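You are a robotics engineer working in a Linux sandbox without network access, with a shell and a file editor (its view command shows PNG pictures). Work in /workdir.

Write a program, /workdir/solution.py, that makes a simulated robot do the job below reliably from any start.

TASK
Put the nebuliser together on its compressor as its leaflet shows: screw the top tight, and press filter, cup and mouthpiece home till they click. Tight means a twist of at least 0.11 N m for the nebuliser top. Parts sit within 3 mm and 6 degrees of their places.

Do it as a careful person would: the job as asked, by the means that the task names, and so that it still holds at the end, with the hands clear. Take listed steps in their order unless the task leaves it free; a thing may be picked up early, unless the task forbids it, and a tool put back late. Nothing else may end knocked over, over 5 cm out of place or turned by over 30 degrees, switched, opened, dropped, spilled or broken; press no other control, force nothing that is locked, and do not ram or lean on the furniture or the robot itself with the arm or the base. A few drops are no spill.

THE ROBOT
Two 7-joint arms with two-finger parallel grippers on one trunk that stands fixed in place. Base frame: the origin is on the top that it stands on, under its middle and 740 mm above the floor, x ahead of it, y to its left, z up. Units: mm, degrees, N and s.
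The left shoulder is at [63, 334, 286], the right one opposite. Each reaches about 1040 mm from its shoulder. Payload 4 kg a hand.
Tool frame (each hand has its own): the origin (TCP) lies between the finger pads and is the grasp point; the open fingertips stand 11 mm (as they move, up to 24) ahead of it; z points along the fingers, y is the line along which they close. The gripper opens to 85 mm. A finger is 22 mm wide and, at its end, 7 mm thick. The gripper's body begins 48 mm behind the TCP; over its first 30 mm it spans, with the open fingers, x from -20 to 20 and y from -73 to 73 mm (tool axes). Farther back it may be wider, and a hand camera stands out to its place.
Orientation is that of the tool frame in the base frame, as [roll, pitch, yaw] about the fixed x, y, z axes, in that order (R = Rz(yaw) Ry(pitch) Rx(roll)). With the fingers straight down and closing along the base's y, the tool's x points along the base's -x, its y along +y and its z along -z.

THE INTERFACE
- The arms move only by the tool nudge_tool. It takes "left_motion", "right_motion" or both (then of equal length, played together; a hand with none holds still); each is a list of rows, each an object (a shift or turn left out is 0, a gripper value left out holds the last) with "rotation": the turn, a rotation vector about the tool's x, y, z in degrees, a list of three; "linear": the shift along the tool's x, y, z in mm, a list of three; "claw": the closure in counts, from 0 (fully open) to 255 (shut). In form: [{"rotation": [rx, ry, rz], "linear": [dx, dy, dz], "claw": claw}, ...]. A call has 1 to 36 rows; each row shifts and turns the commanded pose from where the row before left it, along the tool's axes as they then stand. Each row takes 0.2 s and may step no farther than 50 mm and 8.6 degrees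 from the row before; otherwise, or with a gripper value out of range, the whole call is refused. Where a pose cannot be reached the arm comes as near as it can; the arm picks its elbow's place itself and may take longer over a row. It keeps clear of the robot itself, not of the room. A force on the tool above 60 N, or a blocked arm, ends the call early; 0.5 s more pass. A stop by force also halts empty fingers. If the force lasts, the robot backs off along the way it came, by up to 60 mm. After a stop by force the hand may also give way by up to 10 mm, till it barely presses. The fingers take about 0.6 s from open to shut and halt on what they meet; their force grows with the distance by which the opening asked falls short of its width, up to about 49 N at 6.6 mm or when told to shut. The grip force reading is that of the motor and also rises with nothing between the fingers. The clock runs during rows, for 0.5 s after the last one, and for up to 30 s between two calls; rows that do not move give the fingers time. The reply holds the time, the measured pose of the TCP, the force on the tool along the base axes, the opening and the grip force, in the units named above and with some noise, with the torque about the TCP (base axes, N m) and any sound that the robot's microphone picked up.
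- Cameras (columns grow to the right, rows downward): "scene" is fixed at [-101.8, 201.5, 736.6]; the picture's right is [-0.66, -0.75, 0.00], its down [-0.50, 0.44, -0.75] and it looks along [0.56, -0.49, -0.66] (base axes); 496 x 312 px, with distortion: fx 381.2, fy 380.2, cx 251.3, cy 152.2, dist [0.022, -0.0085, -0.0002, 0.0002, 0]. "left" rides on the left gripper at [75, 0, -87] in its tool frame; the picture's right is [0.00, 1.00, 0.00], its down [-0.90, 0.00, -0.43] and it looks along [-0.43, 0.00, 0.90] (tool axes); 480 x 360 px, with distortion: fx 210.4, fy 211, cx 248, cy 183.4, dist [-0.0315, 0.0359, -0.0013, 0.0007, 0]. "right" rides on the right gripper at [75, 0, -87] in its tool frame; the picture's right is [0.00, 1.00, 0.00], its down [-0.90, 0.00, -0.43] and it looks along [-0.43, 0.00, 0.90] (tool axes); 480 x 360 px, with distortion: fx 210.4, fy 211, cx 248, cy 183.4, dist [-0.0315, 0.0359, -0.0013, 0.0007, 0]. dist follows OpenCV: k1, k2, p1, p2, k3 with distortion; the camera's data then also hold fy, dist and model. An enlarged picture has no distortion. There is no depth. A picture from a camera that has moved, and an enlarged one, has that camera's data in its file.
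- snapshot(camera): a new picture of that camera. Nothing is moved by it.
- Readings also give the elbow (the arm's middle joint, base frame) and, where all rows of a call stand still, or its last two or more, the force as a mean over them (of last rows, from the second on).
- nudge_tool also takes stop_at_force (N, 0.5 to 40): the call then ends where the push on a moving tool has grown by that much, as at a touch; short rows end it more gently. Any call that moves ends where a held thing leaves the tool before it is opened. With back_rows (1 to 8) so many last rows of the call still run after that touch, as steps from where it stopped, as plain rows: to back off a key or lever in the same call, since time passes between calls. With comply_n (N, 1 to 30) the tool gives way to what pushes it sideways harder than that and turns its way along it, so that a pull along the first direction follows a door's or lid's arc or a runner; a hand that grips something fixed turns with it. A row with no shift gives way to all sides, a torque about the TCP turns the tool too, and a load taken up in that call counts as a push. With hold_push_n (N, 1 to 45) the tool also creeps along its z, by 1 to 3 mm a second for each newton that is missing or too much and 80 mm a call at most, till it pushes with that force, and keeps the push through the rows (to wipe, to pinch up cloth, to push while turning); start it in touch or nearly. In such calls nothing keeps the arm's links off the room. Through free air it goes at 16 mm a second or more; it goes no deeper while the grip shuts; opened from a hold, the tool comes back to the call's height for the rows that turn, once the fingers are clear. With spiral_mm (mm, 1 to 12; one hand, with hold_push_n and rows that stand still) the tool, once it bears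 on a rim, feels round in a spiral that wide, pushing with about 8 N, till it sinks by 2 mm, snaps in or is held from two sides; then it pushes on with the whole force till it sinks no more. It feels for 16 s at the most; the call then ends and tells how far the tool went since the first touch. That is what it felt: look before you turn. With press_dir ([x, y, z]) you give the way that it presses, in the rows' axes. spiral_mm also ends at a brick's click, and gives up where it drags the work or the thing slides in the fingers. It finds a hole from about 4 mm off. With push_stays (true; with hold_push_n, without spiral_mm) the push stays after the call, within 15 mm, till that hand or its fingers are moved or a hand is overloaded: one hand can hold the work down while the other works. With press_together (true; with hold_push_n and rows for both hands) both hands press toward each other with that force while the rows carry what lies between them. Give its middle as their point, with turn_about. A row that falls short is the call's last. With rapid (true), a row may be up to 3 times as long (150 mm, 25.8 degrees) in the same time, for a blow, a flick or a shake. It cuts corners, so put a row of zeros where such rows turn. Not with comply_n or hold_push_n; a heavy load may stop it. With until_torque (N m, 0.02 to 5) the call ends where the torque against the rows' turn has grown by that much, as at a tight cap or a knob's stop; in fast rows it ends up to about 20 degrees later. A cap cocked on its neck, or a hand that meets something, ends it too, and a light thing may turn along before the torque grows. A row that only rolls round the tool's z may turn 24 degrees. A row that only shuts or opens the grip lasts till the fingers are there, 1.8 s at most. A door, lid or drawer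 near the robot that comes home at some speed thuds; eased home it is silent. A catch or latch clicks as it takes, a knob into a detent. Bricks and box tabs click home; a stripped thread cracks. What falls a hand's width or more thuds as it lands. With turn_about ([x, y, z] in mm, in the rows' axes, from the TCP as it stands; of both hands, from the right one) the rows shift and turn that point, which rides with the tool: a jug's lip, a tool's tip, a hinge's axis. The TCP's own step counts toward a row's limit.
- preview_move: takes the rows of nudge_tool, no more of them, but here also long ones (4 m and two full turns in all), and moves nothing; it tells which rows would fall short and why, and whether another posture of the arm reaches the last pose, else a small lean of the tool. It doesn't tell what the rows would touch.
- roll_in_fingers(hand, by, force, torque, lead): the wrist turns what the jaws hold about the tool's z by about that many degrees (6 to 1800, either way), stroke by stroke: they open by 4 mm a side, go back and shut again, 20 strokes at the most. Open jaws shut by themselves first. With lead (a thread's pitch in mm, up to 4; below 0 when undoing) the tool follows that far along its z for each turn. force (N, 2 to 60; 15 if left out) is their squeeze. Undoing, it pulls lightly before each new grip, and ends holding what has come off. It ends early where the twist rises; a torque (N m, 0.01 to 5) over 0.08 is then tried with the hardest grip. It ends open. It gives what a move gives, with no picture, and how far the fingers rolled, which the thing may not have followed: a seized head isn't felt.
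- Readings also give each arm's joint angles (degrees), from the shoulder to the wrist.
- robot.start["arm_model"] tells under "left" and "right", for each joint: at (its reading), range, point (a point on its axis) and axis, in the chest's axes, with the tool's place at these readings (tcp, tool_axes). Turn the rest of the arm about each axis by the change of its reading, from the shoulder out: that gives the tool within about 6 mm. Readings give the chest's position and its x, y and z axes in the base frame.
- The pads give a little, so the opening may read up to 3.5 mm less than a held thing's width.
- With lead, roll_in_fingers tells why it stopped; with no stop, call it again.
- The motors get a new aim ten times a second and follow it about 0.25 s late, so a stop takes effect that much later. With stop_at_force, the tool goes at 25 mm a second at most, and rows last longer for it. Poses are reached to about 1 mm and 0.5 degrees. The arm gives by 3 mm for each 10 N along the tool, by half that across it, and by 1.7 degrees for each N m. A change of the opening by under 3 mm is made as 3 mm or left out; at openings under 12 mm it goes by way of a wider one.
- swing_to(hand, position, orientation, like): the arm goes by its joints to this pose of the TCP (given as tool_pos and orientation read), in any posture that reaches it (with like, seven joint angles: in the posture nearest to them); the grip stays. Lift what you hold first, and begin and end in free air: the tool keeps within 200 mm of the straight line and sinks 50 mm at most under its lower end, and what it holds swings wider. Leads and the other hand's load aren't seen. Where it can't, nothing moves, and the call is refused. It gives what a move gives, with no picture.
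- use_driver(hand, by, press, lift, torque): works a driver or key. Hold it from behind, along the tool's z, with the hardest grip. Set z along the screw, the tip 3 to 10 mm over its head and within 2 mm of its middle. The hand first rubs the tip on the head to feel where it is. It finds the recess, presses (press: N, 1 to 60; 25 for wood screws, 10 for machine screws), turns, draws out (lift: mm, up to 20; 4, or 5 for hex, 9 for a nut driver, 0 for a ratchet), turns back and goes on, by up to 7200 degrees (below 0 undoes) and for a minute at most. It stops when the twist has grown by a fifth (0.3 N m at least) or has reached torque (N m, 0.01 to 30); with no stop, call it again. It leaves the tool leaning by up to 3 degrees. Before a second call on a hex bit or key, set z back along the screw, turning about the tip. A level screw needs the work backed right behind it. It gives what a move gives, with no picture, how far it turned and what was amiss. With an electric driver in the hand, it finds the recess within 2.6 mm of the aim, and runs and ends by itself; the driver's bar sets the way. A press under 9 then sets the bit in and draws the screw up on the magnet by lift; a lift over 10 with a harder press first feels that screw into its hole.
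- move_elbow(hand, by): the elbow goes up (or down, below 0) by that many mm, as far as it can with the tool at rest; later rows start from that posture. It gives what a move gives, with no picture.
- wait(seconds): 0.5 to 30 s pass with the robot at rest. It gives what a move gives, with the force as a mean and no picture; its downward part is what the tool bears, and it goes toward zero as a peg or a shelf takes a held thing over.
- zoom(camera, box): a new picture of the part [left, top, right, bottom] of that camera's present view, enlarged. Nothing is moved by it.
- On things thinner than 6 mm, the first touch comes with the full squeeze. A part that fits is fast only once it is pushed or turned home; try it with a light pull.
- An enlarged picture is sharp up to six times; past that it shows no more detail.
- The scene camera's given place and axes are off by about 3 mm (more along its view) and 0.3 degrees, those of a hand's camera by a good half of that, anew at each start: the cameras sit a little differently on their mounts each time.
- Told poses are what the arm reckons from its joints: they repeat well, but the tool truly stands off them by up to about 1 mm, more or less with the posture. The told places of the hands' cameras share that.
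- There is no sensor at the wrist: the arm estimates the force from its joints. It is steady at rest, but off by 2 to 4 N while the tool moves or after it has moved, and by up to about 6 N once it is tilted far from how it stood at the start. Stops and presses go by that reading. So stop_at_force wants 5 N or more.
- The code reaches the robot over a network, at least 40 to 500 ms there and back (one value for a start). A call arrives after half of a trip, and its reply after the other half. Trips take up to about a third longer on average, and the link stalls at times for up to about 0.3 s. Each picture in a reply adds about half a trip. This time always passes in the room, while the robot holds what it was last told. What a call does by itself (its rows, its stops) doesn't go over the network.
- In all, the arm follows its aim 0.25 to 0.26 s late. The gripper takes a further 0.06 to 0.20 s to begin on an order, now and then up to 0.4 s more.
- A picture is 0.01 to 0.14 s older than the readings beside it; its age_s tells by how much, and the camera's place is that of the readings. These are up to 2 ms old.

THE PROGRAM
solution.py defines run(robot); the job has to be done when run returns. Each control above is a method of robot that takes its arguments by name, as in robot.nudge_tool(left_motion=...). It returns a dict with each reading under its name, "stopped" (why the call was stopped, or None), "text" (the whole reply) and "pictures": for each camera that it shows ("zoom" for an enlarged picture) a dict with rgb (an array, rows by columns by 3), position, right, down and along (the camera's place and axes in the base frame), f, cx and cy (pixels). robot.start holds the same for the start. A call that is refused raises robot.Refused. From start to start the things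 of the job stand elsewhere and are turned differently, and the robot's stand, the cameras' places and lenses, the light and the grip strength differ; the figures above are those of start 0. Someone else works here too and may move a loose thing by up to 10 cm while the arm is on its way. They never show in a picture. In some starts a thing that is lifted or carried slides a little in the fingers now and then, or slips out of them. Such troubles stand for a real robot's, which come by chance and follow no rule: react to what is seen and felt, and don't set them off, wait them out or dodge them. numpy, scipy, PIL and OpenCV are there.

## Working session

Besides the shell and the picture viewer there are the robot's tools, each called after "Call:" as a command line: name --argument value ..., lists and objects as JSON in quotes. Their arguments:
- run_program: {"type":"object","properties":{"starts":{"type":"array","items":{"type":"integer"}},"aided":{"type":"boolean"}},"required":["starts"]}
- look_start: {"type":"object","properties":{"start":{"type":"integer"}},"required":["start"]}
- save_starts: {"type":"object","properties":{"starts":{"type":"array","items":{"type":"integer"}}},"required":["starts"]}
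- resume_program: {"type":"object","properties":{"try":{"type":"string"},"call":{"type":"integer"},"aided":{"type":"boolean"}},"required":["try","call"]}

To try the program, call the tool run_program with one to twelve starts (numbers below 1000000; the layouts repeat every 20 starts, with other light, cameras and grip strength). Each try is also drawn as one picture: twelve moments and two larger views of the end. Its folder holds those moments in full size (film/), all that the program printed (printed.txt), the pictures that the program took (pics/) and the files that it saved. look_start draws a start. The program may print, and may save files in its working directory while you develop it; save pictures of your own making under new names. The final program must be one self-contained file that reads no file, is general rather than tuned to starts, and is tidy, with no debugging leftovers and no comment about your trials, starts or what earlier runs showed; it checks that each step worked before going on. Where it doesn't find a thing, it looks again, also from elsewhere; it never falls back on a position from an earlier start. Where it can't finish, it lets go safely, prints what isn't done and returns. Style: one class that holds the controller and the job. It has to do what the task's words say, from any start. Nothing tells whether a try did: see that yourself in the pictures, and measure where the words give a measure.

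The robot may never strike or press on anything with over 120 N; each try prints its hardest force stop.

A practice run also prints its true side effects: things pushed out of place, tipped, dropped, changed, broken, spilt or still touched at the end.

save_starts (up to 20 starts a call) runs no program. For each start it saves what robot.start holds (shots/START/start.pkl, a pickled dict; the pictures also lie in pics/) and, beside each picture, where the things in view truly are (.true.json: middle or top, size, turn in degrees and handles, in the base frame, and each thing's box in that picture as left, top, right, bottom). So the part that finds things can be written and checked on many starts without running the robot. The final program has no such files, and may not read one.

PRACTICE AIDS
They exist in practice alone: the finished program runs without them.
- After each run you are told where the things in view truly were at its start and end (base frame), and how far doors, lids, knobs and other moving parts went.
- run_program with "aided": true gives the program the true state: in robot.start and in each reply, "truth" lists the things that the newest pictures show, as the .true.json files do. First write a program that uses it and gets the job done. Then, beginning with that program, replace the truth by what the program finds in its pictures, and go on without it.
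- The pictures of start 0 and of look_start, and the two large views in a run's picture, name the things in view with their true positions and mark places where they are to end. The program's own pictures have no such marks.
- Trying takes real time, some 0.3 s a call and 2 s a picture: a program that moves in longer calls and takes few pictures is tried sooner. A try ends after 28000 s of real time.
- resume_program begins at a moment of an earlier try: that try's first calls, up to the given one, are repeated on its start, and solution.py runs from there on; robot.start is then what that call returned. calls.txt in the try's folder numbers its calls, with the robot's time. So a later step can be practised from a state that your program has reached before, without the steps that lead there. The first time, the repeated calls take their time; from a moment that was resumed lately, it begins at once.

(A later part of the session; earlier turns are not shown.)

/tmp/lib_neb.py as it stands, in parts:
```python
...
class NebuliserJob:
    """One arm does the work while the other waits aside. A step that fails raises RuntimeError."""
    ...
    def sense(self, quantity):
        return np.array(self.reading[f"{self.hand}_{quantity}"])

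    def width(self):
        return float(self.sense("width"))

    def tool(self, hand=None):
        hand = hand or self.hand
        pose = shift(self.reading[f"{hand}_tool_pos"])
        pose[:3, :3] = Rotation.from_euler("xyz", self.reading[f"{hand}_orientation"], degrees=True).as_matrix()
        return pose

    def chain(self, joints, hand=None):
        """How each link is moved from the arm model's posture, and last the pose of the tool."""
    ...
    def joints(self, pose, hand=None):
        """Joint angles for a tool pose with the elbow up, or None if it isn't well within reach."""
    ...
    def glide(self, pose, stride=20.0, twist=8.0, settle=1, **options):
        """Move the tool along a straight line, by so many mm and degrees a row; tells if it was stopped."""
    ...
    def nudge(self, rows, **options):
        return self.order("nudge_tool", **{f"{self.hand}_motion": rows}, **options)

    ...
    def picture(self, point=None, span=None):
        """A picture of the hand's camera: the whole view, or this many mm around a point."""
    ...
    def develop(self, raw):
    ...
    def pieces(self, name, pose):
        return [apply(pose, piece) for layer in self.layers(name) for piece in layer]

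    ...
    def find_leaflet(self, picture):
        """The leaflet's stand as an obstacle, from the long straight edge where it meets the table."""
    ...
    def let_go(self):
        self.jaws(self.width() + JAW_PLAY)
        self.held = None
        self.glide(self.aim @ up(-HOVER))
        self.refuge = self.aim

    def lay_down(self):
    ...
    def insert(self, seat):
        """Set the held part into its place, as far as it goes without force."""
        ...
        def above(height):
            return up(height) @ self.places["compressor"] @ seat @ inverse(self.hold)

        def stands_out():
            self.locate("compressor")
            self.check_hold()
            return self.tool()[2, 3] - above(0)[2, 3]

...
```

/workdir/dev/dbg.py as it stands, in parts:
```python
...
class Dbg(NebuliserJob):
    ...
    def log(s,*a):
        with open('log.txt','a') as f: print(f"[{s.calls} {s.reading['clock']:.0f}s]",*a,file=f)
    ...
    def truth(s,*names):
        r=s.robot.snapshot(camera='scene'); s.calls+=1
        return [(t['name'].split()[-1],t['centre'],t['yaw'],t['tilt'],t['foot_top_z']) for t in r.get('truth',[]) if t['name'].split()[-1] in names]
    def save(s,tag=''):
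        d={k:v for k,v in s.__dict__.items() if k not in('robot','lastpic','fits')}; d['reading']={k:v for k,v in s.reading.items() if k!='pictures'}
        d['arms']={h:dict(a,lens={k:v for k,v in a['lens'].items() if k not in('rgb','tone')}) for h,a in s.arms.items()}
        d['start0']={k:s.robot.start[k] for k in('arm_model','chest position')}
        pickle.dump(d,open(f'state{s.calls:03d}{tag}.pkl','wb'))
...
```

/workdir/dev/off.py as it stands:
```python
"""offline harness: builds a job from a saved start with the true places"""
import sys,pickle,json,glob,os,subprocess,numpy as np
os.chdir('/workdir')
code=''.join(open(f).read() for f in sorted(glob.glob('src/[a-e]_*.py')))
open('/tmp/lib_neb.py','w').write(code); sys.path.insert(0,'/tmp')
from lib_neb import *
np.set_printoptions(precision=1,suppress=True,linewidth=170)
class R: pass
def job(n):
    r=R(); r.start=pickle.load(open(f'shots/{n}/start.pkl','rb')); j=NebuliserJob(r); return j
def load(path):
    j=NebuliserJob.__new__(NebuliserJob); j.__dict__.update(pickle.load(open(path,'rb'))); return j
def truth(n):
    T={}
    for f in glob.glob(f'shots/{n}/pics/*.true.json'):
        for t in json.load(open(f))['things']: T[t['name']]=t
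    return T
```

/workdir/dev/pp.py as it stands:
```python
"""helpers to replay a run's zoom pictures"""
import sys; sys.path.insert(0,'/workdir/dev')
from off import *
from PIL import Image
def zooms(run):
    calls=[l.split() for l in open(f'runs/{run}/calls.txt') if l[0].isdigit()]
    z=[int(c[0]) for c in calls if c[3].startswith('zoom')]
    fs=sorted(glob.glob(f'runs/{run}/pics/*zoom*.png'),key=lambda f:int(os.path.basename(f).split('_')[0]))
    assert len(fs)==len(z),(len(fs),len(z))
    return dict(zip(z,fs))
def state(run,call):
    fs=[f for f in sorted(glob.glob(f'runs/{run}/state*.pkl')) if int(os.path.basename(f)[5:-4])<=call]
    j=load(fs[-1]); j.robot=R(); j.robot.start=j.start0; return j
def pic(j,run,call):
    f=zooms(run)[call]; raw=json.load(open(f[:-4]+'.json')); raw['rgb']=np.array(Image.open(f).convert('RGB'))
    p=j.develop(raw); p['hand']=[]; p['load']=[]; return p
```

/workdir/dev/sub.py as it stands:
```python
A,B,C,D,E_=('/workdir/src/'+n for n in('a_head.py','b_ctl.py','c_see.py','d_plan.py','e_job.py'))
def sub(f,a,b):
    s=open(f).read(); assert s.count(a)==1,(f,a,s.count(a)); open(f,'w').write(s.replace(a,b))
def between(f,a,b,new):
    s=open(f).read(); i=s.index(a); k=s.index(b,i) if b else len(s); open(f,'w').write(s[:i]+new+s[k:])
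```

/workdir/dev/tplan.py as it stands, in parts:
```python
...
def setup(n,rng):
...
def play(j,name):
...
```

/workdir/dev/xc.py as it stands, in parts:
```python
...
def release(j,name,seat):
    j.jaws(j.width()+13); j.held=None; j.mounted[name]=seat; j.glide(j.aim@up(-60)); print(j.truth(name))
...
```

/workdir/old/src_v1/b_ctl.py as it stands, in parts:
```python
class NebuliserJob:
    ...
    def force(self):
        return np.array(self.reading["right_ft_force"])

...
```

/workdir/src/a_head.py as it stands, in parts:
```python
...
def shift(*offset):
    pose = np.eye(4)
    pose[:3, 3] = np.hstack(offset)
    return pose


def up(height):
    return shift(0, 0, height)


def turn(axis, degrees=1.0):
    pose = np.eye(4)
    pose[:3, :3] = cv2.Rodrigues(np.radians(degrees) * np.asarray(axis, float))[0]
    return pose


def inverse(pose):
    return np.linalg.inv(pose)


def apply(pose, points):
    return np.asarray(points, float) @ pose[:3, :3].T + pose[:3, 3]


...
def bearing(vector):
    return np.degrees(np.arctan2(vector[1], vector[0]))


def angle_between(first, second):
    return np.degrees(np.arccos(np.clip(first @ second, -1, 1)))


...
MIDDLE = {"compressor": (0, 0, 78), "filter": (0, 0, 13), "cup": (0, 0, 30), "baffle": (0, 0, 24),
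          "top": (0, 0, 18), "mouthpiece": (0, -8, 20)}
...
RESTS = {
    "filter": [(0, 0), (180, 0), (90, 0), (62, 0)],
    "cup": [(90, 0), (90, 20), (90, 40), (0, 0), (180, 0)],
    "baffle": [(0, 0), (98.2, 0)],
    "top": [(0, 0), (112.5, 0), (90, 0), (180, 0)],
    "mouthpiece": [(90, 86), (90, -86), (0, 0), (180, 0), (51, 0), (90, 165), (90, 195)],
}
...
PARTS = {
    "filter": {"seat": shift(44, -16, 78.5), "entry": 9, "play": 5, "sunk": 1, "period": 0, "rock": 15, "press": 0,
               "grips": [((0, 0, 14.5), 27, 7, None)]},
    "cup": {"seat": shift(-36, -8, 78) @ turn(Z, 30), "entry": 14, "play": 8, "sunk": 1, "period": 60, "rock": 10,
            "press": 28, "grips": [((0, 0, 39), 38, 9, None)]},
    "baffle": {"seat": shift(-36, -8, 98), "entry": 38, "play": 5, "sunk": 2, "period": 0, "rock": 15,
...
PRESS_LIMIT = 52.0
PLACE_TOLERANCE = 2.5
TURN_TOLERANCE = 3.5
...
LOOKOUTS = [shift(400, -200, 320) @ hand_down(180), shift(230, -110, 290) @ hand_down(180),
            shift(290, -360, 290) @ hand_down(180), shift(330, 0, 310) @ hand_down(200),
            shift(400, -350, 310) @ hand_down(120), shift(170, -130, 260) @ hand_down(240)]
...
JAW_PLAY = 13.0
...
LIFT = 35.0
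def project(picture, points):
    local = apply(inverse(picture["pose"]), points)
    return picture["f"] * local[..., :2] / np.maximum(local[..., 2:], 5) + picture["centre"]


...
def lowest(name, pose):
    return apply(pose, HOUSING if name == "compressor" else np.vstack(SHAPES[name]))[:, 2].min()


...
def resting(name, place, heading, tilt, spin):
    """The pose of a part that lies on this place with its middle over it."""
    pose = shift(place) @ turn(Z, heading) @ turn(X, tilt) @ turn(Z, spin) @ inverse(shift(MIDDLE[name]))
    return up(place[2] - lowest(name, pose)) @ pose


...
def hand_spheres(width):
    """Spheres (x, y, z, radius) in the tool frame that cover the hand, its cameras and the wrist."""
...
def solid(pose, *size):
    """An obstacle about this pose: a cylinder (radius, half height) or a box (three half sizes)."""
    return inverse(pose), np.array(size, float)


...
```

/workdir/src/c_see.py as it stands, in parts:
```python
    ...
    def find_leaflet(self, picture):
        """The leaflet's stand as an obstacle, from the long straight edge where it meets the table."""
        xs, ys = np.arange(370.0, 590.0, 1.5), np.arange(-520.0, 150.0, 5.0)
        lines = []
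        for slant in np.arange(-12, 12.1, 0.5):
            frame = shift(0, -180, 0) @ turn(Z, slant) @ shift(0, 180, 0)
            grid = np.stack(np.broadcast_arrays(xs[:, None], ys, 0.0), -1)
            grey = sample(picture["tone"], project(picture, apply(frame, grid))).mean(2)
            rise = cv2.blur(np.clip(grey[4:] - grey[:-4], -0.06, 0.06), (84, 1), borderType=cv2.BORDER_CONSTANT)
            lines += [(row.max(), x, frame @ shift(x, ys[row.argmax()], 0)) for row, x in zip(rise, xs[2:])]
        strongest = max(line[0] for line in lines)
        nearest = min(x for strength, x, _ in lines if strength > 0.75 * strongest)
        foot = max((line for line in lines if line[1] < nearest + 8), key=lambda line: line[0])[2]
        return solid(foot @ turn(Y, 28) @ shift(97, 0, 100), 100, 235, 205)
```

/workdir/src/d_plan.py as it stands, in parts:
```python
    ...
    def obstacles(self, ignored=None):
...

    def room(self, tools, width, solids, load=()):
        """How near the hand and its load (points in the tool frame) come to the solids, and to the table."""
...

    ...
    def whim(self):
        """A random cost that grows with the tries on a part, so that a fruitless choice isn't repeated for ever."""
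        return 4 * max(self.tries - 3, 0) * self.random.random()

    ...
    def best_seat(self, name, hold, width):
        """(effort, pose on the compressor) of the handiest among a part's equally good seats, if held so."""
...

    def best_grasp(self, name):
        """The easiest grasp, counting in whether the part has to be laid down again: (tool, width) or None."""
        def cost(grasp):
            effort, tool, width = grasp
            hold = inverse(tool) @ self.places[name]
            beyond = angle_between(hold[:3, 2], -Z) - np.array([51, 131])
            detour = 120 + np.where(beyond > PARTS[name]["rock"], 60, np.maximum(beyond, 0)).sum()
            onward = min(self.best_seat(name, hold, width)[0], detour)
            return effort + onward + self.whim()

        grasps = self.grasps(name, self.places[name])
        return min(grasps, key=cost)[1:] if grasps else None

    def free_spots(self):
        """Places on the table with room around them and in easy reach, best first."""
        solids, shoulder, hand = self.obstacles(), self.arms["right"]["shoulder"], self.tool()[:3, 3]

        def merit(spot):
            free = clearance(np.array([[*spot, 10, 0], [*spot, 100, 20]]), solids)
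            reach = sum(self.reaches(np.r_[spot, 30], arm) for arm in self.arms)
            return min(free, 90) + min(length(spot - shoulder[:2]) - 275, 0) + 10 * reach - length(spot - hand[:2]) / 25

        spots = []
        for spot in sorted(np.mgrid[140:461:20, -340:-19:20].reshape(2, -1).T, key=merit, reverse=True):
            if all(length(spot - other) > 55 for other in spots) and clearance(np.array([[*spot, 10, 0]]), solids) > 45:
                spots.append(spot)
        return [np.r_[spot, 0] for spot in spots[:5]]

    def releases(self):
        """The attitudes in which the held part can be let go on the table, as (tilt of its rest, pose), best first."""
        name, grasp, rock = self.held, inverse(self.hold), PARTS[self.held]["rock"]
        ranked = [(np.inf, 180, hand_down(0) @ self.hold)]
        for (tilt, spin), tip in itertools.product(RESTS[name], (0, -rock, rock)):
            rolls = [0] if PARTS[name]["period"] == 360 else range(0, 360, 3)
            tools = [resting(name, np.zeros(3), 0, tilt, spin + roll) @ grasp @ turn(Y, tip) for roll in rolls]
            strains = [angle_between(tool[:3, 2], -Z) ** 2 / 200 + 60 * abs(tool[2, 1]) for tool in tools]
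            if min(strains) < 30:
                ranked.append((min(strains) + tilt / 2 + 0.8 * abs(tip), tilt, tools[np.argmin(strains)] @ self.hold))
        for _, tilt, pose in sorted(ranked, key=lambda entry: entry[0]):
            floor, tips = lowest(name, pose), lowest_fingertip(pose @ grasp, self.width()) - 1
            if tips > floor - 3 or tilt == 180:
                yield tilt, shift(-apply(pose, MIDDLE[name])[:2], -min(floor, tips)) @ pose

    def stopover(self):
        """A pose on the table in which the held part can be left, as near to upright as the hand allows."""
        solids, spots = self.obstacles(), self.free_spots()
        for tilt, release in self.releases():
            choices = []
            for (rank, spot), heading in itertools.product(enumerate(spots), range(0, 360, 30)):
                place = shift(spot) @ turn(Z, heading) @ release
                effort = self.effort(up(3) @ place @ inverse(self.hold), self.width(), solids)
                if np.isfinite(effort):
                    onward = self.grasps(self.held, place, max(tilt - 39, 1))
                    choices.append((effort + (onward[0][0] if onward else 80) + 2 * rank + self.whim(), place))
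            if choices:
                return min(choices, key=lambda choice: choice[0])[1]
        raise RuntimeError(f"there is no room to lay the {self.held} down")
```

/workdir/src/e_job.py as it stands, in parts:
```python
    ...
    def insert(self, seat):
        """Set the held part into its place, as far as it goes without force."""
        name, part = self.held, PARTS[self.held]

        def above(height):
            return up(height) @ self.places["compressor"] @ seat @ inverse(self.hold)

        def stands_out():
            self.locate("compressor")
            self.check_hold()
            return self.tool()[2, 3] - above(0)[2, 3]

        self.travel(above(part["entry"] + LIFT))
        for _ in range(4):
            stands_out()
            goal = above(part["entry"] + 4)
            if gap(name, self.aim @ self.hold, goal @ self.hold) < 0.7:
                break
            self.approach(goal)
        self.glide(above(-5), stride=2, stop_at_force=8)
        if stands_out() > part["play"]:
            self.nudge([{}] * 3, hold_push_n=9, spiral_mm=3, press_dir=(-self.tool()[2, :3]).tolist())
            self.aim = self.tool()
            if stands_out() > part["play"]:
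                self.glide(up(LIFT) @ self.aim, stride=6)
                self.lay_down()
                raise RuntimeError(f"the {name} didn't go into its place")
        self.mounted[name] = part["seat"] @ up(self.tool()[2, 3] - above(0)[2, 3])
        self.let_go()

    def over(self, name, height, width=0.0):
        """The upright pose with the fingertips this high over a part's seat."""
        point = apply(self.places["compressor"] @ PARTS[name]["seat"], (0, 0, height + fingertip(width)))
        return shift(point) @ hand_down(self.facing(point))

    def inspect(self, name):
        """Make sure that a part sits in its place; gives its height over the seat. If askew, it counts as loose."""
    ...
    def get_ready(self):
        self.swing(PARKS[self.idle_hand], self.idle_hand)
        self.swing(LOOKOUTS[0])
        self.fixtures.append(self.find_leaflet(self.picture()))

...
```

View /workdir/runs/027_start12/film.png

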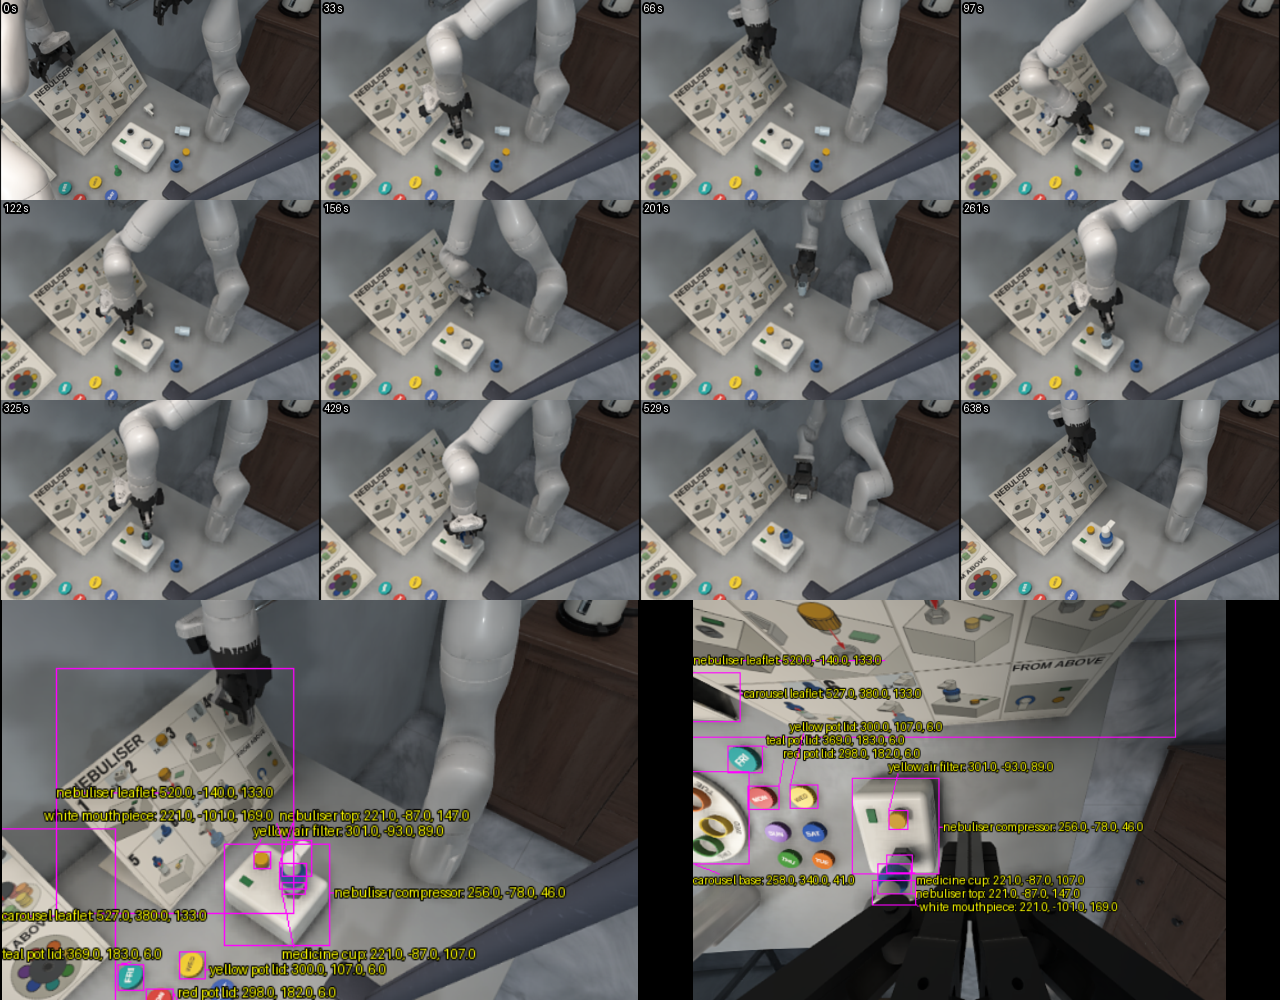

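```bash
cd /workdir && cat > dev/t7.py <<'EOF'
from pp import *
import re
j=state('027_start12',324); print(j.arms['right']['lengths'], inverse(j.fixtures[-1][0])@shift(-97,0,-100)[:,3])
for l in open('runs/027_start12/log.txt'):
    if 'swing' in l and 'stopped' in l:
        a,b=[eval(x) for x in re.findall(r'\[[-\d., ]+\]',l)[:2]]; j.reading['right_tool_pos'],j.reading['right_orientation']=a,b
        t=j.tool(); w=apply(t,(0,0,-j.arms['right']['lengths'][2])); S=hand_spheres(70); print(w,(apply(t,S[:,:3])[:,0]+S[:,3]).max().round(),j.joints(t))
for n in range(20):
    T=truth(n); print(n,[np.round(T[k]['centre'][:2]).tolist()+[T[k].get('yaw')] for k in T if 'leaflet' in k],end='; ')
print([T[k] for k in T if 'leaflet' in k][0])
EOF
cd dev; python3 t7.py; cat tplan.py
```

```text
[420.9 314.3 309.5] [ 423.7 -158.    -0.     1. ]
[ 542.5 -573.8  293.1] 597.0 [-26.8  53.7  -0.   86.4 -20.2  96.  134. ]
[ 542.  -568.2  293.7] 597.0 [-26.3  53.4  -0.   87.1 -19.2  95.2 127.7]
[ 540.7 -561.5  294.7] 596.0 [-25.7  53.   -0.   88.1 -18.   94.4 119.6]
[ 540.  -555.7  295.8] 595.0 [-25.2  52.6  -0.   88.8 -16.9  93.6 113.3]
[ 538.9 -548.2  297.2] 594.0 [-24.5  52.1  -0.   89.7 -15.8  92.7 105.7]
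[ 536.8 -542.5  299.2] 592.0 [-24.   51.5  -0.   90.7 -14.8  92.   99.1]
[ 535.7 -535.8  301.3] 591.0 [-23.4  51.   -0.   91.5 -13.8  91.1  92.7]
[ 534.5 -529.3  303.2] 590.0 [-22.8  50.5  -0.   92.3 -13.   90.4  86.5]
[ 520.9 -523.6  303.2] 576.0 [-22.8  49.3  -0.   95.5 -11.3  87.8  79.9]
[ 526.7 -497.1  327.9] 582.0 [-19.7  46.2  -0.   96.1 -10.3  86.8  71. ]
0 [[560.0, -161.0, -95.0]]; 1 [[612.0, -285.0, -91.0]]; 2 [[577.0, -210.0, -90.0]]; 3 [[584.0, -163.0, -93.0]]; 4 [[629.0, -146.0, -91.0]]; 5 [[549.0, -226.0, -90.0]]; 6 [[537.0, -141.0, -90.0], [577.0, 330.0, -90.0]]; 7 [[535.0, -151.0, -85.0], [577.0, 330.0, -90.0]]; 8 [[623.0, -189.0, -90.0]]; 9 [[571.0, -211.0, -92.0]]; 10 [[621.0, -233.0, -89.0]]; 11 [[621.0, -162.0, -92.0]]; 12 [[520.0, -140.0, -86.0]]; 13 [[616.0, -133.0, -91.0], [627.0, 380.0, -90.0]]; 14 [[611.0, -229.0, -89.0], [627.0, 280.0, -90.0]]; 15 [[512.0, -117.0, -92.0]]; 16 [[627.0, -260.0, -90.0], [627.0, 280.0, -90.0]]; 17 [[523.0, -165.0, -88.0]]; 18 [[577.0, -220.0, -90.0]]; 19 [[620.0, -95.0, -90.0]]; {'name': 'nebuliser leaflet', 'centre': [620.0, -95.0, 133.0], 'size': [420.0, 193.0, 265.0], 'yaw': -90.0, 'tilt': 0, 'foot_top_z': [0.0, 265.0], 'box': [62, 150, 339, 302]}
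import sys; sys.path.insert(0,'/workdir/dev')
from off import *
import time
K={'compressor':'nebuliser compressor','filter':'yellow air filter','cup':'medicine cup','baffle':'green baffle','top':'nebuliser top','mouthpiece':'white mouthpiece'}
def setup(n,rng):
    j=job(n); T=truth(n)
    for k,v in K.items():
        if v not in T: print('not in view',k); continue
        t=T[v]; c=np.r_[t['centre'][:2],0]
        if k=='compressor': j.places[k]=shift(c)@turn(Z,t['yaw'])
        else: j.places[k]=resting(k,c,rng.uniform(0,360),*RESTS[k][rng.integers(len(RESTS[k])) if int(sys.argv[1])>=1000 else rng.integers(2) if k in('cup','mouthpiece') else 0])
    l=T['nebuliser leaflet']['centre']; j.fixtures.append(solid(shift(l[0]-96,l[1],0)@turn(Y,28)@shift(97,0,100),100,235,205))
    j.clutter=[solid(shift(t['centre'][:2],0),26,13) for k,t in T.items() if 'lid' in k]
    def swing(goal,hand=None):
        h=hand or j.hand; j.reading[h+'_joint angles']=j.joints(goal,h); j.reading[h+'_tool_pos']=goal[:3,3]; j.reading[h+'_orientation']=Rotation.from_matrix(goal[:3,:3]).as_euler('xyz',degrees=True)
    j.swing=swing; swing(LOOKOUTS[0]); return j
def settle(name,p):
    c=np.r_[apply(p,MIDDLE[name])[:2],0]; ti=angle_between(p[:3,2],Z)
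    rs=[r for r in RESTS[name] if not(name=='top' and r[0]==90)]
    return min((resting(name,c,h,t,s) for t,s in rs for h in range(0,360,5)),key=lambda q:length(rotation_vector(inverse(q)@p)) if name=='mouthpiece' else angle_between(q[:3,2],p[:3,2]))
def play(j,name):
    out=[f'({angle_between(j.places[name][:3,2],Z):.0f})']
    for k in range(7):
        j.tries=k
        j.travel(LOOKOUTS[0]); g=j.best_grasp(name)
        if not g: out.append('H'); j.change_hands(); continue
        t,w=g; j.reading[j.hand+'_width']=w+13; j.travel(t@up(-HOVER)); j.reading[j.hand+'_width']=w; j.swing(t@up(-35)); j.held=name; j.hold=inverse(t)@j.places.pop(name)
        out.append(f'l{angle_between(t[:3,2],-Z):.0f}w{w:.0f}'+('u' if t[2,0]<-.2 and name in('cup','mouthpiece') else ''))
        e,seat=j.best_seat(name,j.hold,w)
        if np.isfinite(e):
            t=j.places['compressor']@seat@inverse(j.hold); j.travel(up(PARTS[name]['entry']+35)@t); j.held=None; j.mounted[name]=seat
            assert j.joints(t@up(-HOVER)) is not None,'retreat'
            j.swing(t@up(-HOVER)); return out+[f'e{e:.0f}']
        p=j.stopover(); t=p@inverse(j.hold); j.travel(up(35)@t); j.held=None; j.places[name]=settle(name,p); j.swing(t@up(-HOVER)); out.append(f'>{angle_between(p[:3,2],Z):.0f},')
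    return out+['FAIL']
if __name__=='__main__':
  for n in map(int,sys.argv[2:]):
    j=setup(n,np.random.default_rng(int(sys.argv[1])+n)); t0=time.time(); s=[]
    for name in PARTS:
        if name not in j.places: continue
        try: s.append(name[0]+':'+''.join(play(j,name)))
        except Exception as e: s.append(f'{name} ERR {e!r}'); break
    print(n,' '.join(s),f'{time.time()-t0:.0f}s',flush=True)
```

```bash
cd /workdir && cat > dev/t8.py <<'EOF'
from pp import *
ims=[]
for n in (12,0,4):
    j=job(n)
    for cam in ('scene','right'):
        raw=j.robot.start['pictures'][cam]; p=j.develop(raw); im=np.clip(p['rgb']*1.7,0,255).astype(np.uint8)
        for x in (550,600,650,700,750):
            for z,col in ((0,(255,0,0)),(-740,(0,255,255))):
                a,b=project(p,[(x,-380,z),(x,-1200 if z else -600,z)]).astype(int); cv2.line(im,tuple(map(int,a)),tuple(map(int,b)),col,1)
        ims.append(cv2.copyMakeBorder(im,0,360-im.shape[0],0,496-im.shape[1],0))
Image.fromarray(np.vstack([np.hstack(ims[0::2]),np.hstack(ims[1::2])])).save('/workdir/view/a.png')
EOF
cd dev; python3 t8.py
```

```text
(no output)
```

View /workdir/view/a.png

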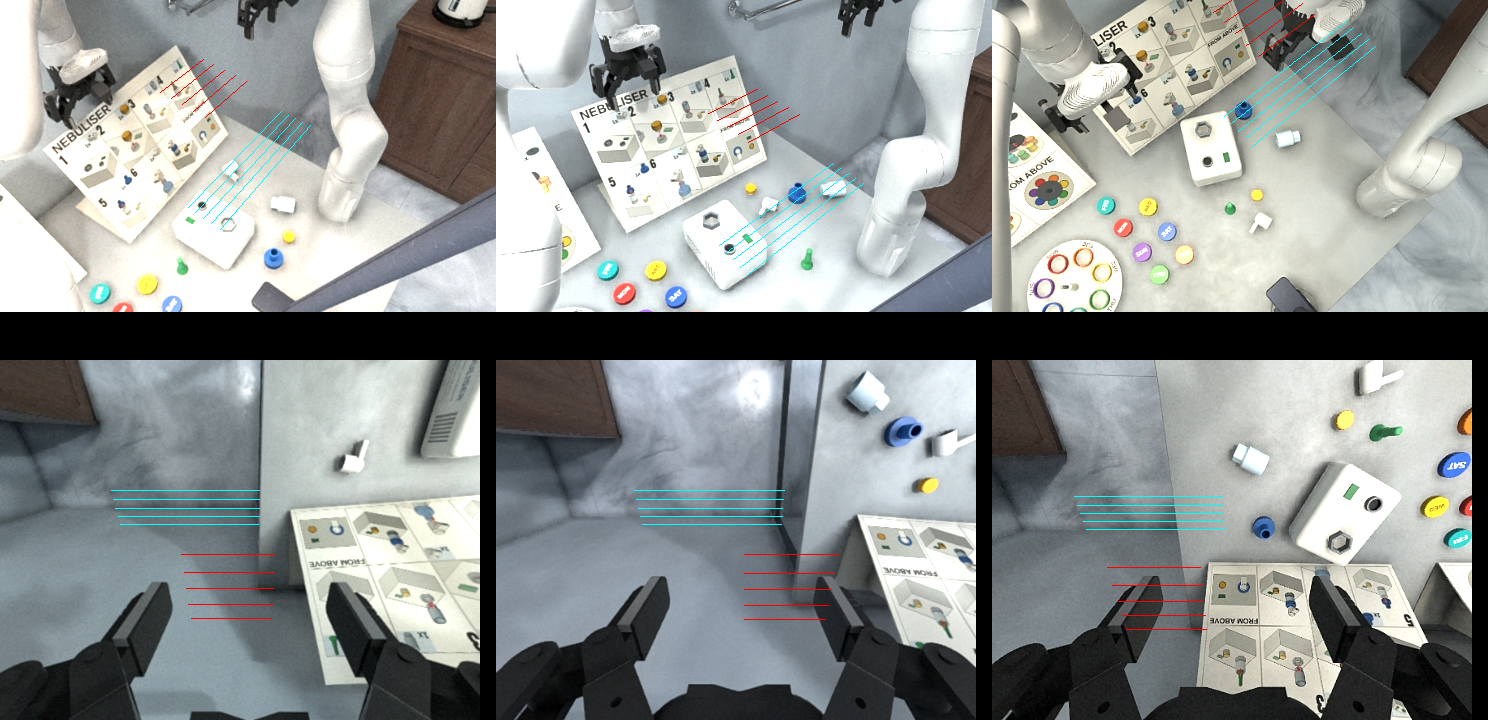

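```bash
cd /workdir && cat > dev/t8.py <<'EOF'
from pp import *
ims=[]
for n in range(20):
    j=job(n); T=truth(n); lid=T['yellow pot lid']['centre']; wall=lid[0]+350; dy=lid[1]-57
    p=j.develop(j.robot.start['pictures']['scene'])
    ys,zs=np.meshgrid(np.arange(500,-1100,-4.),np.arange(600,-40,-4.))
    px=project(p,np.stack([ys*0+wall,ys+dy,zs],-1))
    im=cv2.remap(p['rgb'],px.astype(np.float32),None,cv2.INTER_LINEAR); im=np.clip(im*1.4,0,255).astype(np.uint8)
    for y in range(400,-1100,-200): cv2.line(im,((500-y)//4,150),((500-y)//4,160),(255,0,0) if y else (0,255,0))
    for z in range(0,600,100): cv2.line(im,(390,(600-z)//4),(400,(600-z)//4),(255,0,0))
    cv2.putText(im,f'{n} {wall:.0f} {dy:.0f}',(2,12),0,.4,(255,255,0)); ims.append(im)
Image.fromarray(np.vstack([np.hstack(ims[i:i+4]) for i in range(0,20,4)])).save('/workdir/view/a.png')
EOF
cd dev; python3 t8.py
```

```text
(no output)
```

View /workdir/view/a.png

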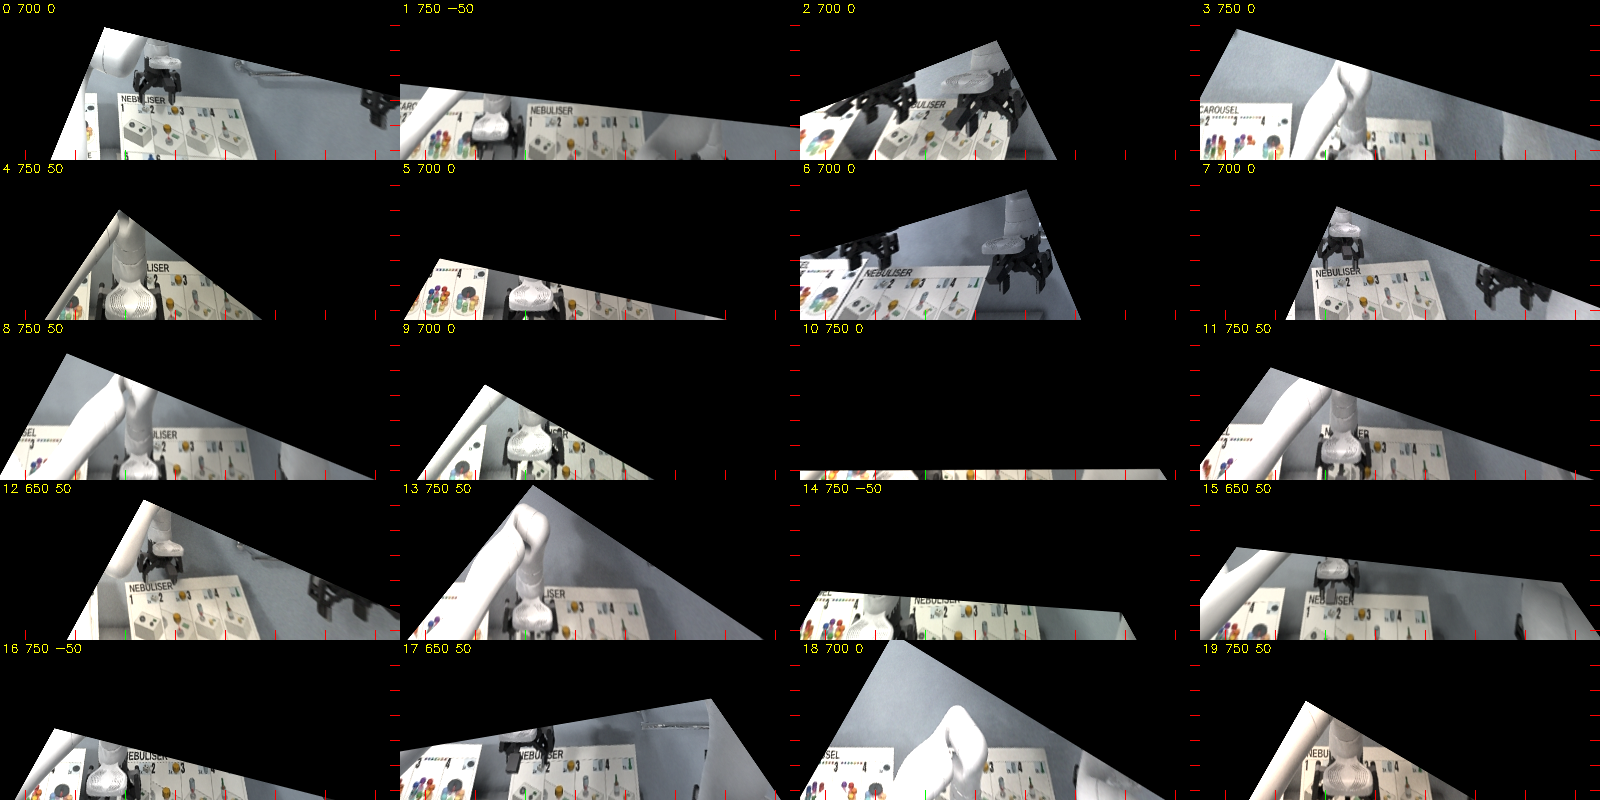

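```bash
cd /workdir && mkdir -p old/v27 && cp src/*.py old/v27/ && (python3 dev/tplan.py 0 $(seq 0 19) > /tmp/before0.txt 2>&1 & python3 dev/tplan.py 1000 $(seq 0 19) > /tmp/before1.txt 2>&1; wait); python3 - <<'EOF'
import sys; sys.path.insert(0,'dev')
from sub import *
sub(A,'(180, 0), (51, 0),','(180, 0), (39, 0),')
sub(C,'''"""The leaflet's stand as an obstacle, from the long straight edge where it meets the table."""''','''"""The leaflet's stand and the rail on the wall behind it, from the long edge where it meets the table."""''')
sub(C,'''        return solid(foot @ turn(Y, 28) @ shift(97, 0, 100), 100, 235, 205)''','''        return [solid(foot @ turn(Y, 28) @ shift(97, 0, 100), 100, 235, 205),
                solid(shift(foot[0, 3] + 240, -770, 350), 100, 400, 100)]''')
sub(E_,'self.fixtures.append(self.find_leaflet(self.picture()))','self.fixtures += self.find_leaflet(self.picture())')
sub('/workdir/dev/tplan.py','''100,235,205))
''','''100,235,205)); j.fixtures.append(solid(shift(l[0]-96+240,-770,350),100,400,100))
''')
between(D,'    def best_grasp','    def free_spots','''    def best_grasp(self, name):
        """The easiest grasp, if possible one with which the part needn't be laid down again: (tool, width) or None."""
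        grasps = self.grasps(name, self.places[name])
        holds = [(name, inverse(tool) @ self.places[name], width) for _, tool, width in grasps]
        onward = [self.best_seat(*hold)[0] for hold in holds]
        if np.isinf(onward).all():
            onward = [min((release[0] for release in releases(*hold)), default=200) for hold in holds]
        costs = [grasp[0] + cost + self.whim() for grasp, cost in zip(grasps, onward)]
        return grasps[np.argmin(costs)][1:] if grasps else None

''')
between(D,'    def releases','    def stopover','')
sub(D,'for tilt, release in self.releases():','for _, tilt, release in releases(self.held, self.hold, self.width()):')
s=open(A).read().rstrip('\n')+'''


def releases(name, hold, width):
    """The attitudes in which a part held so can be let go on the table: (cost, tilt of its rest, pose), best first."""
    grasp, rock, spheres = inverse(hold), PARTS[name]["rock"], hand_spheres(width + JAW_PLAY)
    across = grasp[:3, 1] if abs(grasp[2, 1]) < 0.7 else grasp[:3, 0]
    rolls = [0] if PARTS[name]["period"] == 360 else [-bearing(across), 180 - bearing(across)]
    found = []
    for (tilt, spin), roll, tip in itertools.product(RESTS[name], rolls, (0, -rock / 2, rock / 2, -rock, rock)):
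        tool = resting(name, np.zeros(3), 0, tilt, spin + roll) @ grasp @ turn(Y, tip)
        strain = angle_between(tool[:3, 2], -Z) ** 2 / 200 + 60 * abs(tool[2, 1])
        if strain < 30:
            pose = tool @ hold
            floor, hand = lowest(name, pose), (apply(tool, spheres[:, :3])[:, 2] - spheres[:, 3]).min() - 1
            if hand > floor - 3:
                pose = shift(-apply(pose, MIDDLE[name])[:2], -min(floor, hand)) @ pose
                found.append((strain + 0.7 * tilt + 0.8 * abs(tip), tilt, pose))
    return sorted(found, key=lambda release: release[0])


'''
open(A,'w').write(s)
between(E_,'        self.glide(above(-5), stride=2, stop_at_force=8)','    def over','''        self.glide(above(-5), stride=2, stop_at_force=8)
        height = stands_out()
        if height > part["play"]:
            self.nudge([{}] * 3, hold_push_n=9, spiral_mm=3, press_dir=(-self.tool()[2, :3]).tolist())
            self.aim = self.tool()
            height = stands_out()
        if height > part["play"]:
            self.glide(up(LIFT) @ self.aim, stride=6)
            self.lay_down()
            raise RuntimeError(f"the {name} didn't go into its place")
        if height > WOBBLY_HEIGHT:
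            self.glide(above(-3), stride=2, stop_at_force=20)
            height = stands_out()
        self.mounted[name] = part["seat"] @ up(height)
        self.let_go()

''')
sub(A,'PLACE_TOLERANCE = 2.5','WOBBLY_HEIGHT = 8.0\nPLACE_TOLERANCE = 2.5')
sub(E_,'"""Set the held part into its place, as far as it goes without force."""','"""Set the held part into its place, far enough for it to stay there by itself."""')
EOF
(python3 dev/tplan.py 0 $(seq 0 19) > /tmp/after0.txt 2>&1 & sleep 2; python3 dev/tplan.py 1000 $(seq 0 19) > /tmp/after1.txt 2>&1; wait); for f in before0 after0 before1 after1; do echo $f laydowns $(grep -o '>' /tmp/$f.txt | wc -l) H $(grep -o 'H' /tmp/$f.txt | wc -l) FAIL $(grep -cE 'FAIL|ERR' /tmp/$f.txt); done; sed -E 's/f:[^ ]* //; s/ b:\(0\)l[0-9]+w12e[0-9]+//; s/ t:\(0\)l[0-9]+w45e[0-9]+//' /tmp/after0.txt; grep -E 'FAIL|ERR' /tmp/after1.txt
```

```text
Still running in the background as job /tmp/bash_jobs.1000/3dba63a0a6df (pid 5680).
```

```bash
cat /tmp/bash_jobs.1000/3dba63a0a6df/stdout /tmp/bash_jobs.1000/3dba63a0a6df/stderr; grep -E 'FAIL|ERR' /tmp/before1.txt | cut -c1-20
```

```text
before0 laydowns 61 H 0 FAIL 0
after0 laydowns 47 H 0 FAIL 4
before1 laydowns 110 H 7 FAIL 3
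after1 laydowns 80 H 7 FAIL 4
0 c:(90)l20w38u>0,l0w38e3 m:(90)l4w56>90,l20w56u>0,l0w28e9 10s
1 c:(90)l20w38u>90,l20w38u>0,l0w38e3 m:(90)l20w56u>0,l0w28e8 9s
2 c:(90)l10w38>5,l0w38e3 mouthpiece ERR RuntimeError('there is no free way for the arm') 9s
3 c:(90)l25w38u>0,l0w38e3 m:(90)l30w56>8,l0w28e7 12s
4 c:(90)l20w38u>0,l0w38e3 m:(90)l20w56u>0,l0w28e8 14s
5 c:(90)l0w38>90,l20w38u>0,l0w38e3 m:(90)l34w36u>90,l20w56u>7,l0w28e7 15s
6 c:(90)l20w38u>0,l0w38e3 m:(90)l20w56u>90,l20w56u>0,l0w28e7 8s
7 c:(90)l25w38u>90,l20w38u>0,l0w38e3 m:(90)l6w36>90,l20w56u>0,l0w28e7 11s
8 c:(90)l18w38>5,l0w38e3 m:(90)l40w56u>0,l0w28e7 14s
9 c:(90)l45w38u>0,l0w38e3 m:(90)l11w56>90,l20w56u>0,l10w28e10 8s
10 cup ERR RuntimeError('there is no free way for the arm') 4s
11 c:(90)l20w38u>0,l0w38e3 m:(90)l30w56u>90,l20w56u>0,l0w28e7 14s
12 cup ERR RuntimeError('there is no free way for the arm') 3s
13 c:(90)l30w38u>90,l20w38u>0,l0w38e3 m:(90)l4w56>90,l20w56u>0,l10w28e7 15s
14 c:(90)l10w38>5,l0w38e3 m:(90)l20w56u>0,l10w28e8 14s
15 cup ERR RuntimeError('there is no free way for the arm') 5s
16 c:(90)l45w38u>0,l0w38e3 m:(90)l11w56>90,l20w56u>0,l0w28e7 14s
17 c:(90)l30w38u>0,l10w38e4 m:(90)l45w56u>0,l10w28e9 9s
18 c:(90)l0w38>90,l20w38u>5,l0w38e3 m:(90)l20w56u>7,l10w28e10 12s
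19 c:(90)l18w38>5,l0w38e4 m:(90)l4w56>90,l20w56u>0,l0w28e7 14s
6 f:(0)l0w27e7 c:(0)l10w38e4 baffle ERR RuntimeError('there is no free way for the arm') 4s
10 f:(90)l20w27>7,l0w27e7 cup ERR RuntimeError('there is no free way for the arm') 5s
12 f:(0)l20w27e9 c:(0)l30w38ue8 baffle ERR RuntimeError('there is no free way for the arm') 2s
15 f:(180)l45w27>77,l20w27>8,l10w27e7 c:(0)l10w38e4 b:(98)HHHHHHHFAIL t:(0)l0w45e6 m:(90)l45w56u>0,l0w28e9 13s
10 f:(90)l40w27>0,l0
12 f:(0)l20w27e9 c:(
15 f:(180)l45w27>90,
```

```bash
cd /workdir && cat > dev/t9.py <<'EOF'
import sys; sys.path.insert(0,'/workdir/dev')
from tplan import *
base=NebuliserJob.route
def route(j,goal):
    try: return base(j,goal)
    except RuntimeError:
        S=j.obstacles(); st=j.tool(); print(' held',j.held,'from',st[:3,3],j.sense('joint angles'),'to',goal[:3,3],j.joints(goal))
        load=np.vstack(j.pieces(j.held,j.hold))[::5] if j.held else ()
        print('  ends',np.round(j.room([st,goal],j.width(),S,load)))
        for h in (0,120,170,230,300):
            ends=[up(h-p[2,3])@p for p in (st,goal) if p[2,3]<h-15]; P=[j.sense('joint angles')]+[j.joints(p) for p in ends+[goal]]
            if any(p is None for p in P): print('  ',h,'unreach'); continue
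            steps=np.vstack([np.linspace(a,b,30) for a,b in itertools.pairwise(P)]); T=[j.chain(s)[-1] for s in steps]
            c=[j.room(T,j.width(),[s],load)[0] for s in S]; i=np.argmin(c); print('  ',h,round(c[i]),inverse(S[i][0])[:3,3],S[i][1],'floor',round(j.room(T,j.width(),[],load)[1]))
        raise
NebuliserJob.route=route
for n in map(int,sys.argv[2:]):
    j=setup(n,np.random.default_rng(int(sys.argv[1])+n)); print(n)
    for name in PARTS:
        try: play(j,name)
        except RuntimeError: break
EOF
python3 dev/t9.py 0 2 10 12 15 > /tmp/a.txt & sleep 2; python3 dev/t9.py 1000 6 10 12; wait; cat /tmp/a.txt
```

```text
6
 held None from [ 384.6 -397.2   78.2] [-34.2  68.   -0.   77.5 -24.7 101.3 165.4] to [ 400. -200.  320.] [ 20.9   7.9  -0.   95.5  -0.   76.6 -20.9]
  ends [28. 48.]
   0 -62 [ 681. -770.  350.] [100. 400. 100.] floor 48
   120 -54 [ 681. -770.  350.] [100. 400. 100.] floor 48
   170 -46 [ 681. -770.  350.] [100. 400. 100.] floor 48
   230 unreach
   300 unreach
10
 held None from [ 401.  -410.3   61.8] [-34.7  75.3  -0.   67.6 -25.9 108.6 164.2] to [ 400. -200.  320.] [ 20.9   8.   -0.   95.5  -0.   76.6 -20.9]
  ends [42. 22.]
   0 -20 [850.   0.   0.] [ 200. 1500. 1500.] floor 22
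   120 -8 [850.   0.   0.] [ 200. 1500. 1500.] floor 22
   170 unreach
   230 unreach
   300 unreach
12
 held None from [ 384.6 -417.2   78.2] [-35.8  69.   -0.   74.6 -23.4 103.6 165.5] to [ 400. -200.  320.] [ 20.9   8.   -0.   95.4  -0.   76.6 -20.9]
  ends [19. 48.]
   0 -84 [ 664. -770.  350.] [100. 400. 100.] floor 48
   120 -76 [ 664. -770.  350.] [100. 400. 100.] floor 48
   170 -67 [ 664. -770.  350.] [100. 400. 100.] floor 48
   230 unreach
   300 unreach
2
 held None from [ 384.7 -406.2   55. ] [-34.9  71.1  -0.   75.1 -23.9 100.9 166.1] to [ 400. -200.  320.] [ 20.9   7.9  -0.   95.5   0.   76.6 -20.9]
  ends [26. 25.]
   0 -29 [ 721. -770.  350.] [100. 400. 100.] floor 25
   120 -16 [ 721. -770.  350.] [100. 400. 100.] floor 25
   170 -8 [ 721. -770.  350.] [100. 400. 100.] floor 25
   230 unreach
   300 unreach
10
 held None from [ 400.  -409.3   61.8] [-34.6  75.2  -0.   68.  -25.8 108.4 164.3] to [ 400. -200.  320.] [ 20.9   8.   -0.   95.5  -0.   76.6 -20.9]
  ends [41. 22.]
   0 -19 [850.   0.   0.] [ 200. 1500. 1500.] floor 22
   120 -7 [850.   0.   0.] [ 200. 1500. 1500.] floor 22
   170 unreach
   230 unreach
   300 unreach
12
 held None from [ 379.3 -408.1   67.6] [-35.4  69.4  -0.   76.5 -23.5 101.2 166.2] to [ 400. -200.  320.] [ 20.9   8.   -0.   95.4  -0.   76.6 -20.9]
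  ends [31. 38.]
   0 -80 [ 664. -770.  350.] [100. 400. 100.] floor 37
   120 -70 [ 664. -770.  350.] [100. 400. 100.] floor 37
   170 -62 [ 664. -770.  350.] [100. 400. 100.] floor 37
   230 unreach
   300 unreach
15
 held cup from [332.8 -82.2  64.7] [ 25.6  32.7  -0.  122.1 -38.8  33.  -51.4] to [ 267.2 -100.    78.7] [110.   64.2  -0.  141.   80.7  63.5 153.4]
  ends [ 6. 34.]
   0 -32 [ 297. -281.   39.] [80. 60. 39.] floor -7
   120 unreach
   170 unreach
   230 unreach
   300 -20 [-40.  20.   0.] [  60.   45. 1000.] floor 34
```

```bash
cd /workdir && python3 - <<'EOF'
import sys; sys.path.insert(0,'dev')
from sub import *
between(D,'    def route','    def travel','''    def detours(self, goal):
        """Poses to pass on the way to the goal: low ones first, then by the lookout, then by a random posture."""
        lifts, start, end = [], self.sense("joint angles"), self.joints(goal)
        for height in (0, 120, 170, 230, 300) if "compressor" in self.places else (260, 200):
            first, last = ([up(height - pose[2, 3]) @ pose] if pose[2, 3] < height - 15 else []
                           for pose in (self.tool(), goal))
            lifts += [(first, []), ([], last), (first, last)] if first and last else [(first, last)]
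        yield from (first + via + last for via in ([], LOOKOUTS[:1]) for first, last in lifts)
        for first, last in lifts * 20:
            posture = self.random.normal(start + (end - start) * self.random.random(7), (15, 15, 0, 15, 15, 15, 0))
            yield first + [self.chain(posture)[-1]] + last

    def route(self, goal):
        """Poses through which the arm can swing to the goal untouched."""
        solids = self.obstacles()
        load = np.vstack(self.pieces(self.held, self.hold))[::5] if self.held else ()
        margin = min(15, *self.room([self.tool(), goal], self.width(), solids, load)) - 2
        for detour in self.detours(goal) if self.joints(goal) is not None else ():
            postures = [self.sense("joint angles")] + [self.joints(pose) for pose in detour + [goal]]
            if all(posture is not None for posture in postures):
                steps = np.vstack([np.linspace(a, b, int(np.abs(b - a).max() / 3) + 3)
                                   for a, b in itertools.pairwise(postures)])
                if min(self.room([self.chain(step)[-1] for step in steps], self.width(), solids, load)) > margin:
                    return detour + [goal]
        raise RuntimeError("there is no free way for the arm")

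''')
EOF
(python3 dev/tplan.py 0 2 10 12 15 > /tmp/a0.txt 2>&1 & sleep 2; python3 dev/tplan.py 1000 6 10 12 15 > /tmp/a1.txt 2>&1; wait); cat /tmp/a0.txt /tmp/a1.txt; grep -oE "[a-z]:\((180|39)\)[^ ]*" /tmp/after1.txt | tr '\n' ' '
```

```text
2 f:(0)l20w27e9 c:(90)l10w38>5,l0w38e3 b:(0)l0w12e8 t:(0)l20w45e8 m:(90)l4w56>90,l20w56u>0,l10w28e7 10s
10 f:(0)l0w27e7 c:(90)l10w38>5,l0w38e3 b:(0)l0w12e8 t:(0)l20w45e8 m:(90)l20w56u>0,l10w28e10 12s
12 f:(0)l20w27e9 cup ERR RuntimeError('there is no free way for the arm') 3s
15 f:(0)l0w27e9 cup ERR RuntimeError('there is no free way for the arm') 9s
6 f:(0)l0w27e7 c:(0)l10w38e4 baffle ERR RuntimeError('there is no free way for the arm') 5s
10 f:(90)l20w27>7,l0w27e7 c:(90)l18w38>5,l0w38e3 b:(98)l8w12>15,l0w12e8 t:(180)l45w45>90,l42w45>14,l0w45e6 m:(180)l20w56u>97,l20w56u>0,l0w28e7 22s
12 f:(0)l20w27e9 c:(0)l30w38ue8 b:(98)l26w12>98,l28w12>0,l0w12e8 top ERR RuntimeError('there is no free way for the arm') 9s
15 f:(180)l45w27>77,l20w27>8,l10w27e7 c:(0)l10w38e4 b:(98)HHHHHHHFAIL t:(0)l0w45e6 m:(90)l45w56u>0,l0w28e9 12s
t:(180)l45w45>90,l33w45>28,l0w45e6 m:(39)l29w28e12 c:(180)l40w38u>90,l20w38u>0,l0w38e3 t:(180)l45w45>90,l36w45>28,l0w45e6 c:(180)l20w38u>100,l25w38>10,l0w38e3 m:(39)l12w28e13 f:(180)l30w27>98,l25w27>62,l32w27e12 c:(180)l45w38u>90,l25w38u>5,l0w38e3 t:(180)l45w45>90,l42w45>14,l0w45e6 m:(39)l39w28ue7 t:(180)l45w45>90,l42w45>14,l0w45e6 f:(180)l45w27>77,l10w27>15,l0w27e7 f:(180)l50w27>69,l43w27e8 f:(180)l45w27>77,l20w27>8,l10w27e7 f:(180)l40w27>90,l45w27>0,l0w27e7 c:(180)l40w38u>90,l45w38u>0,l0w38e3 
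```

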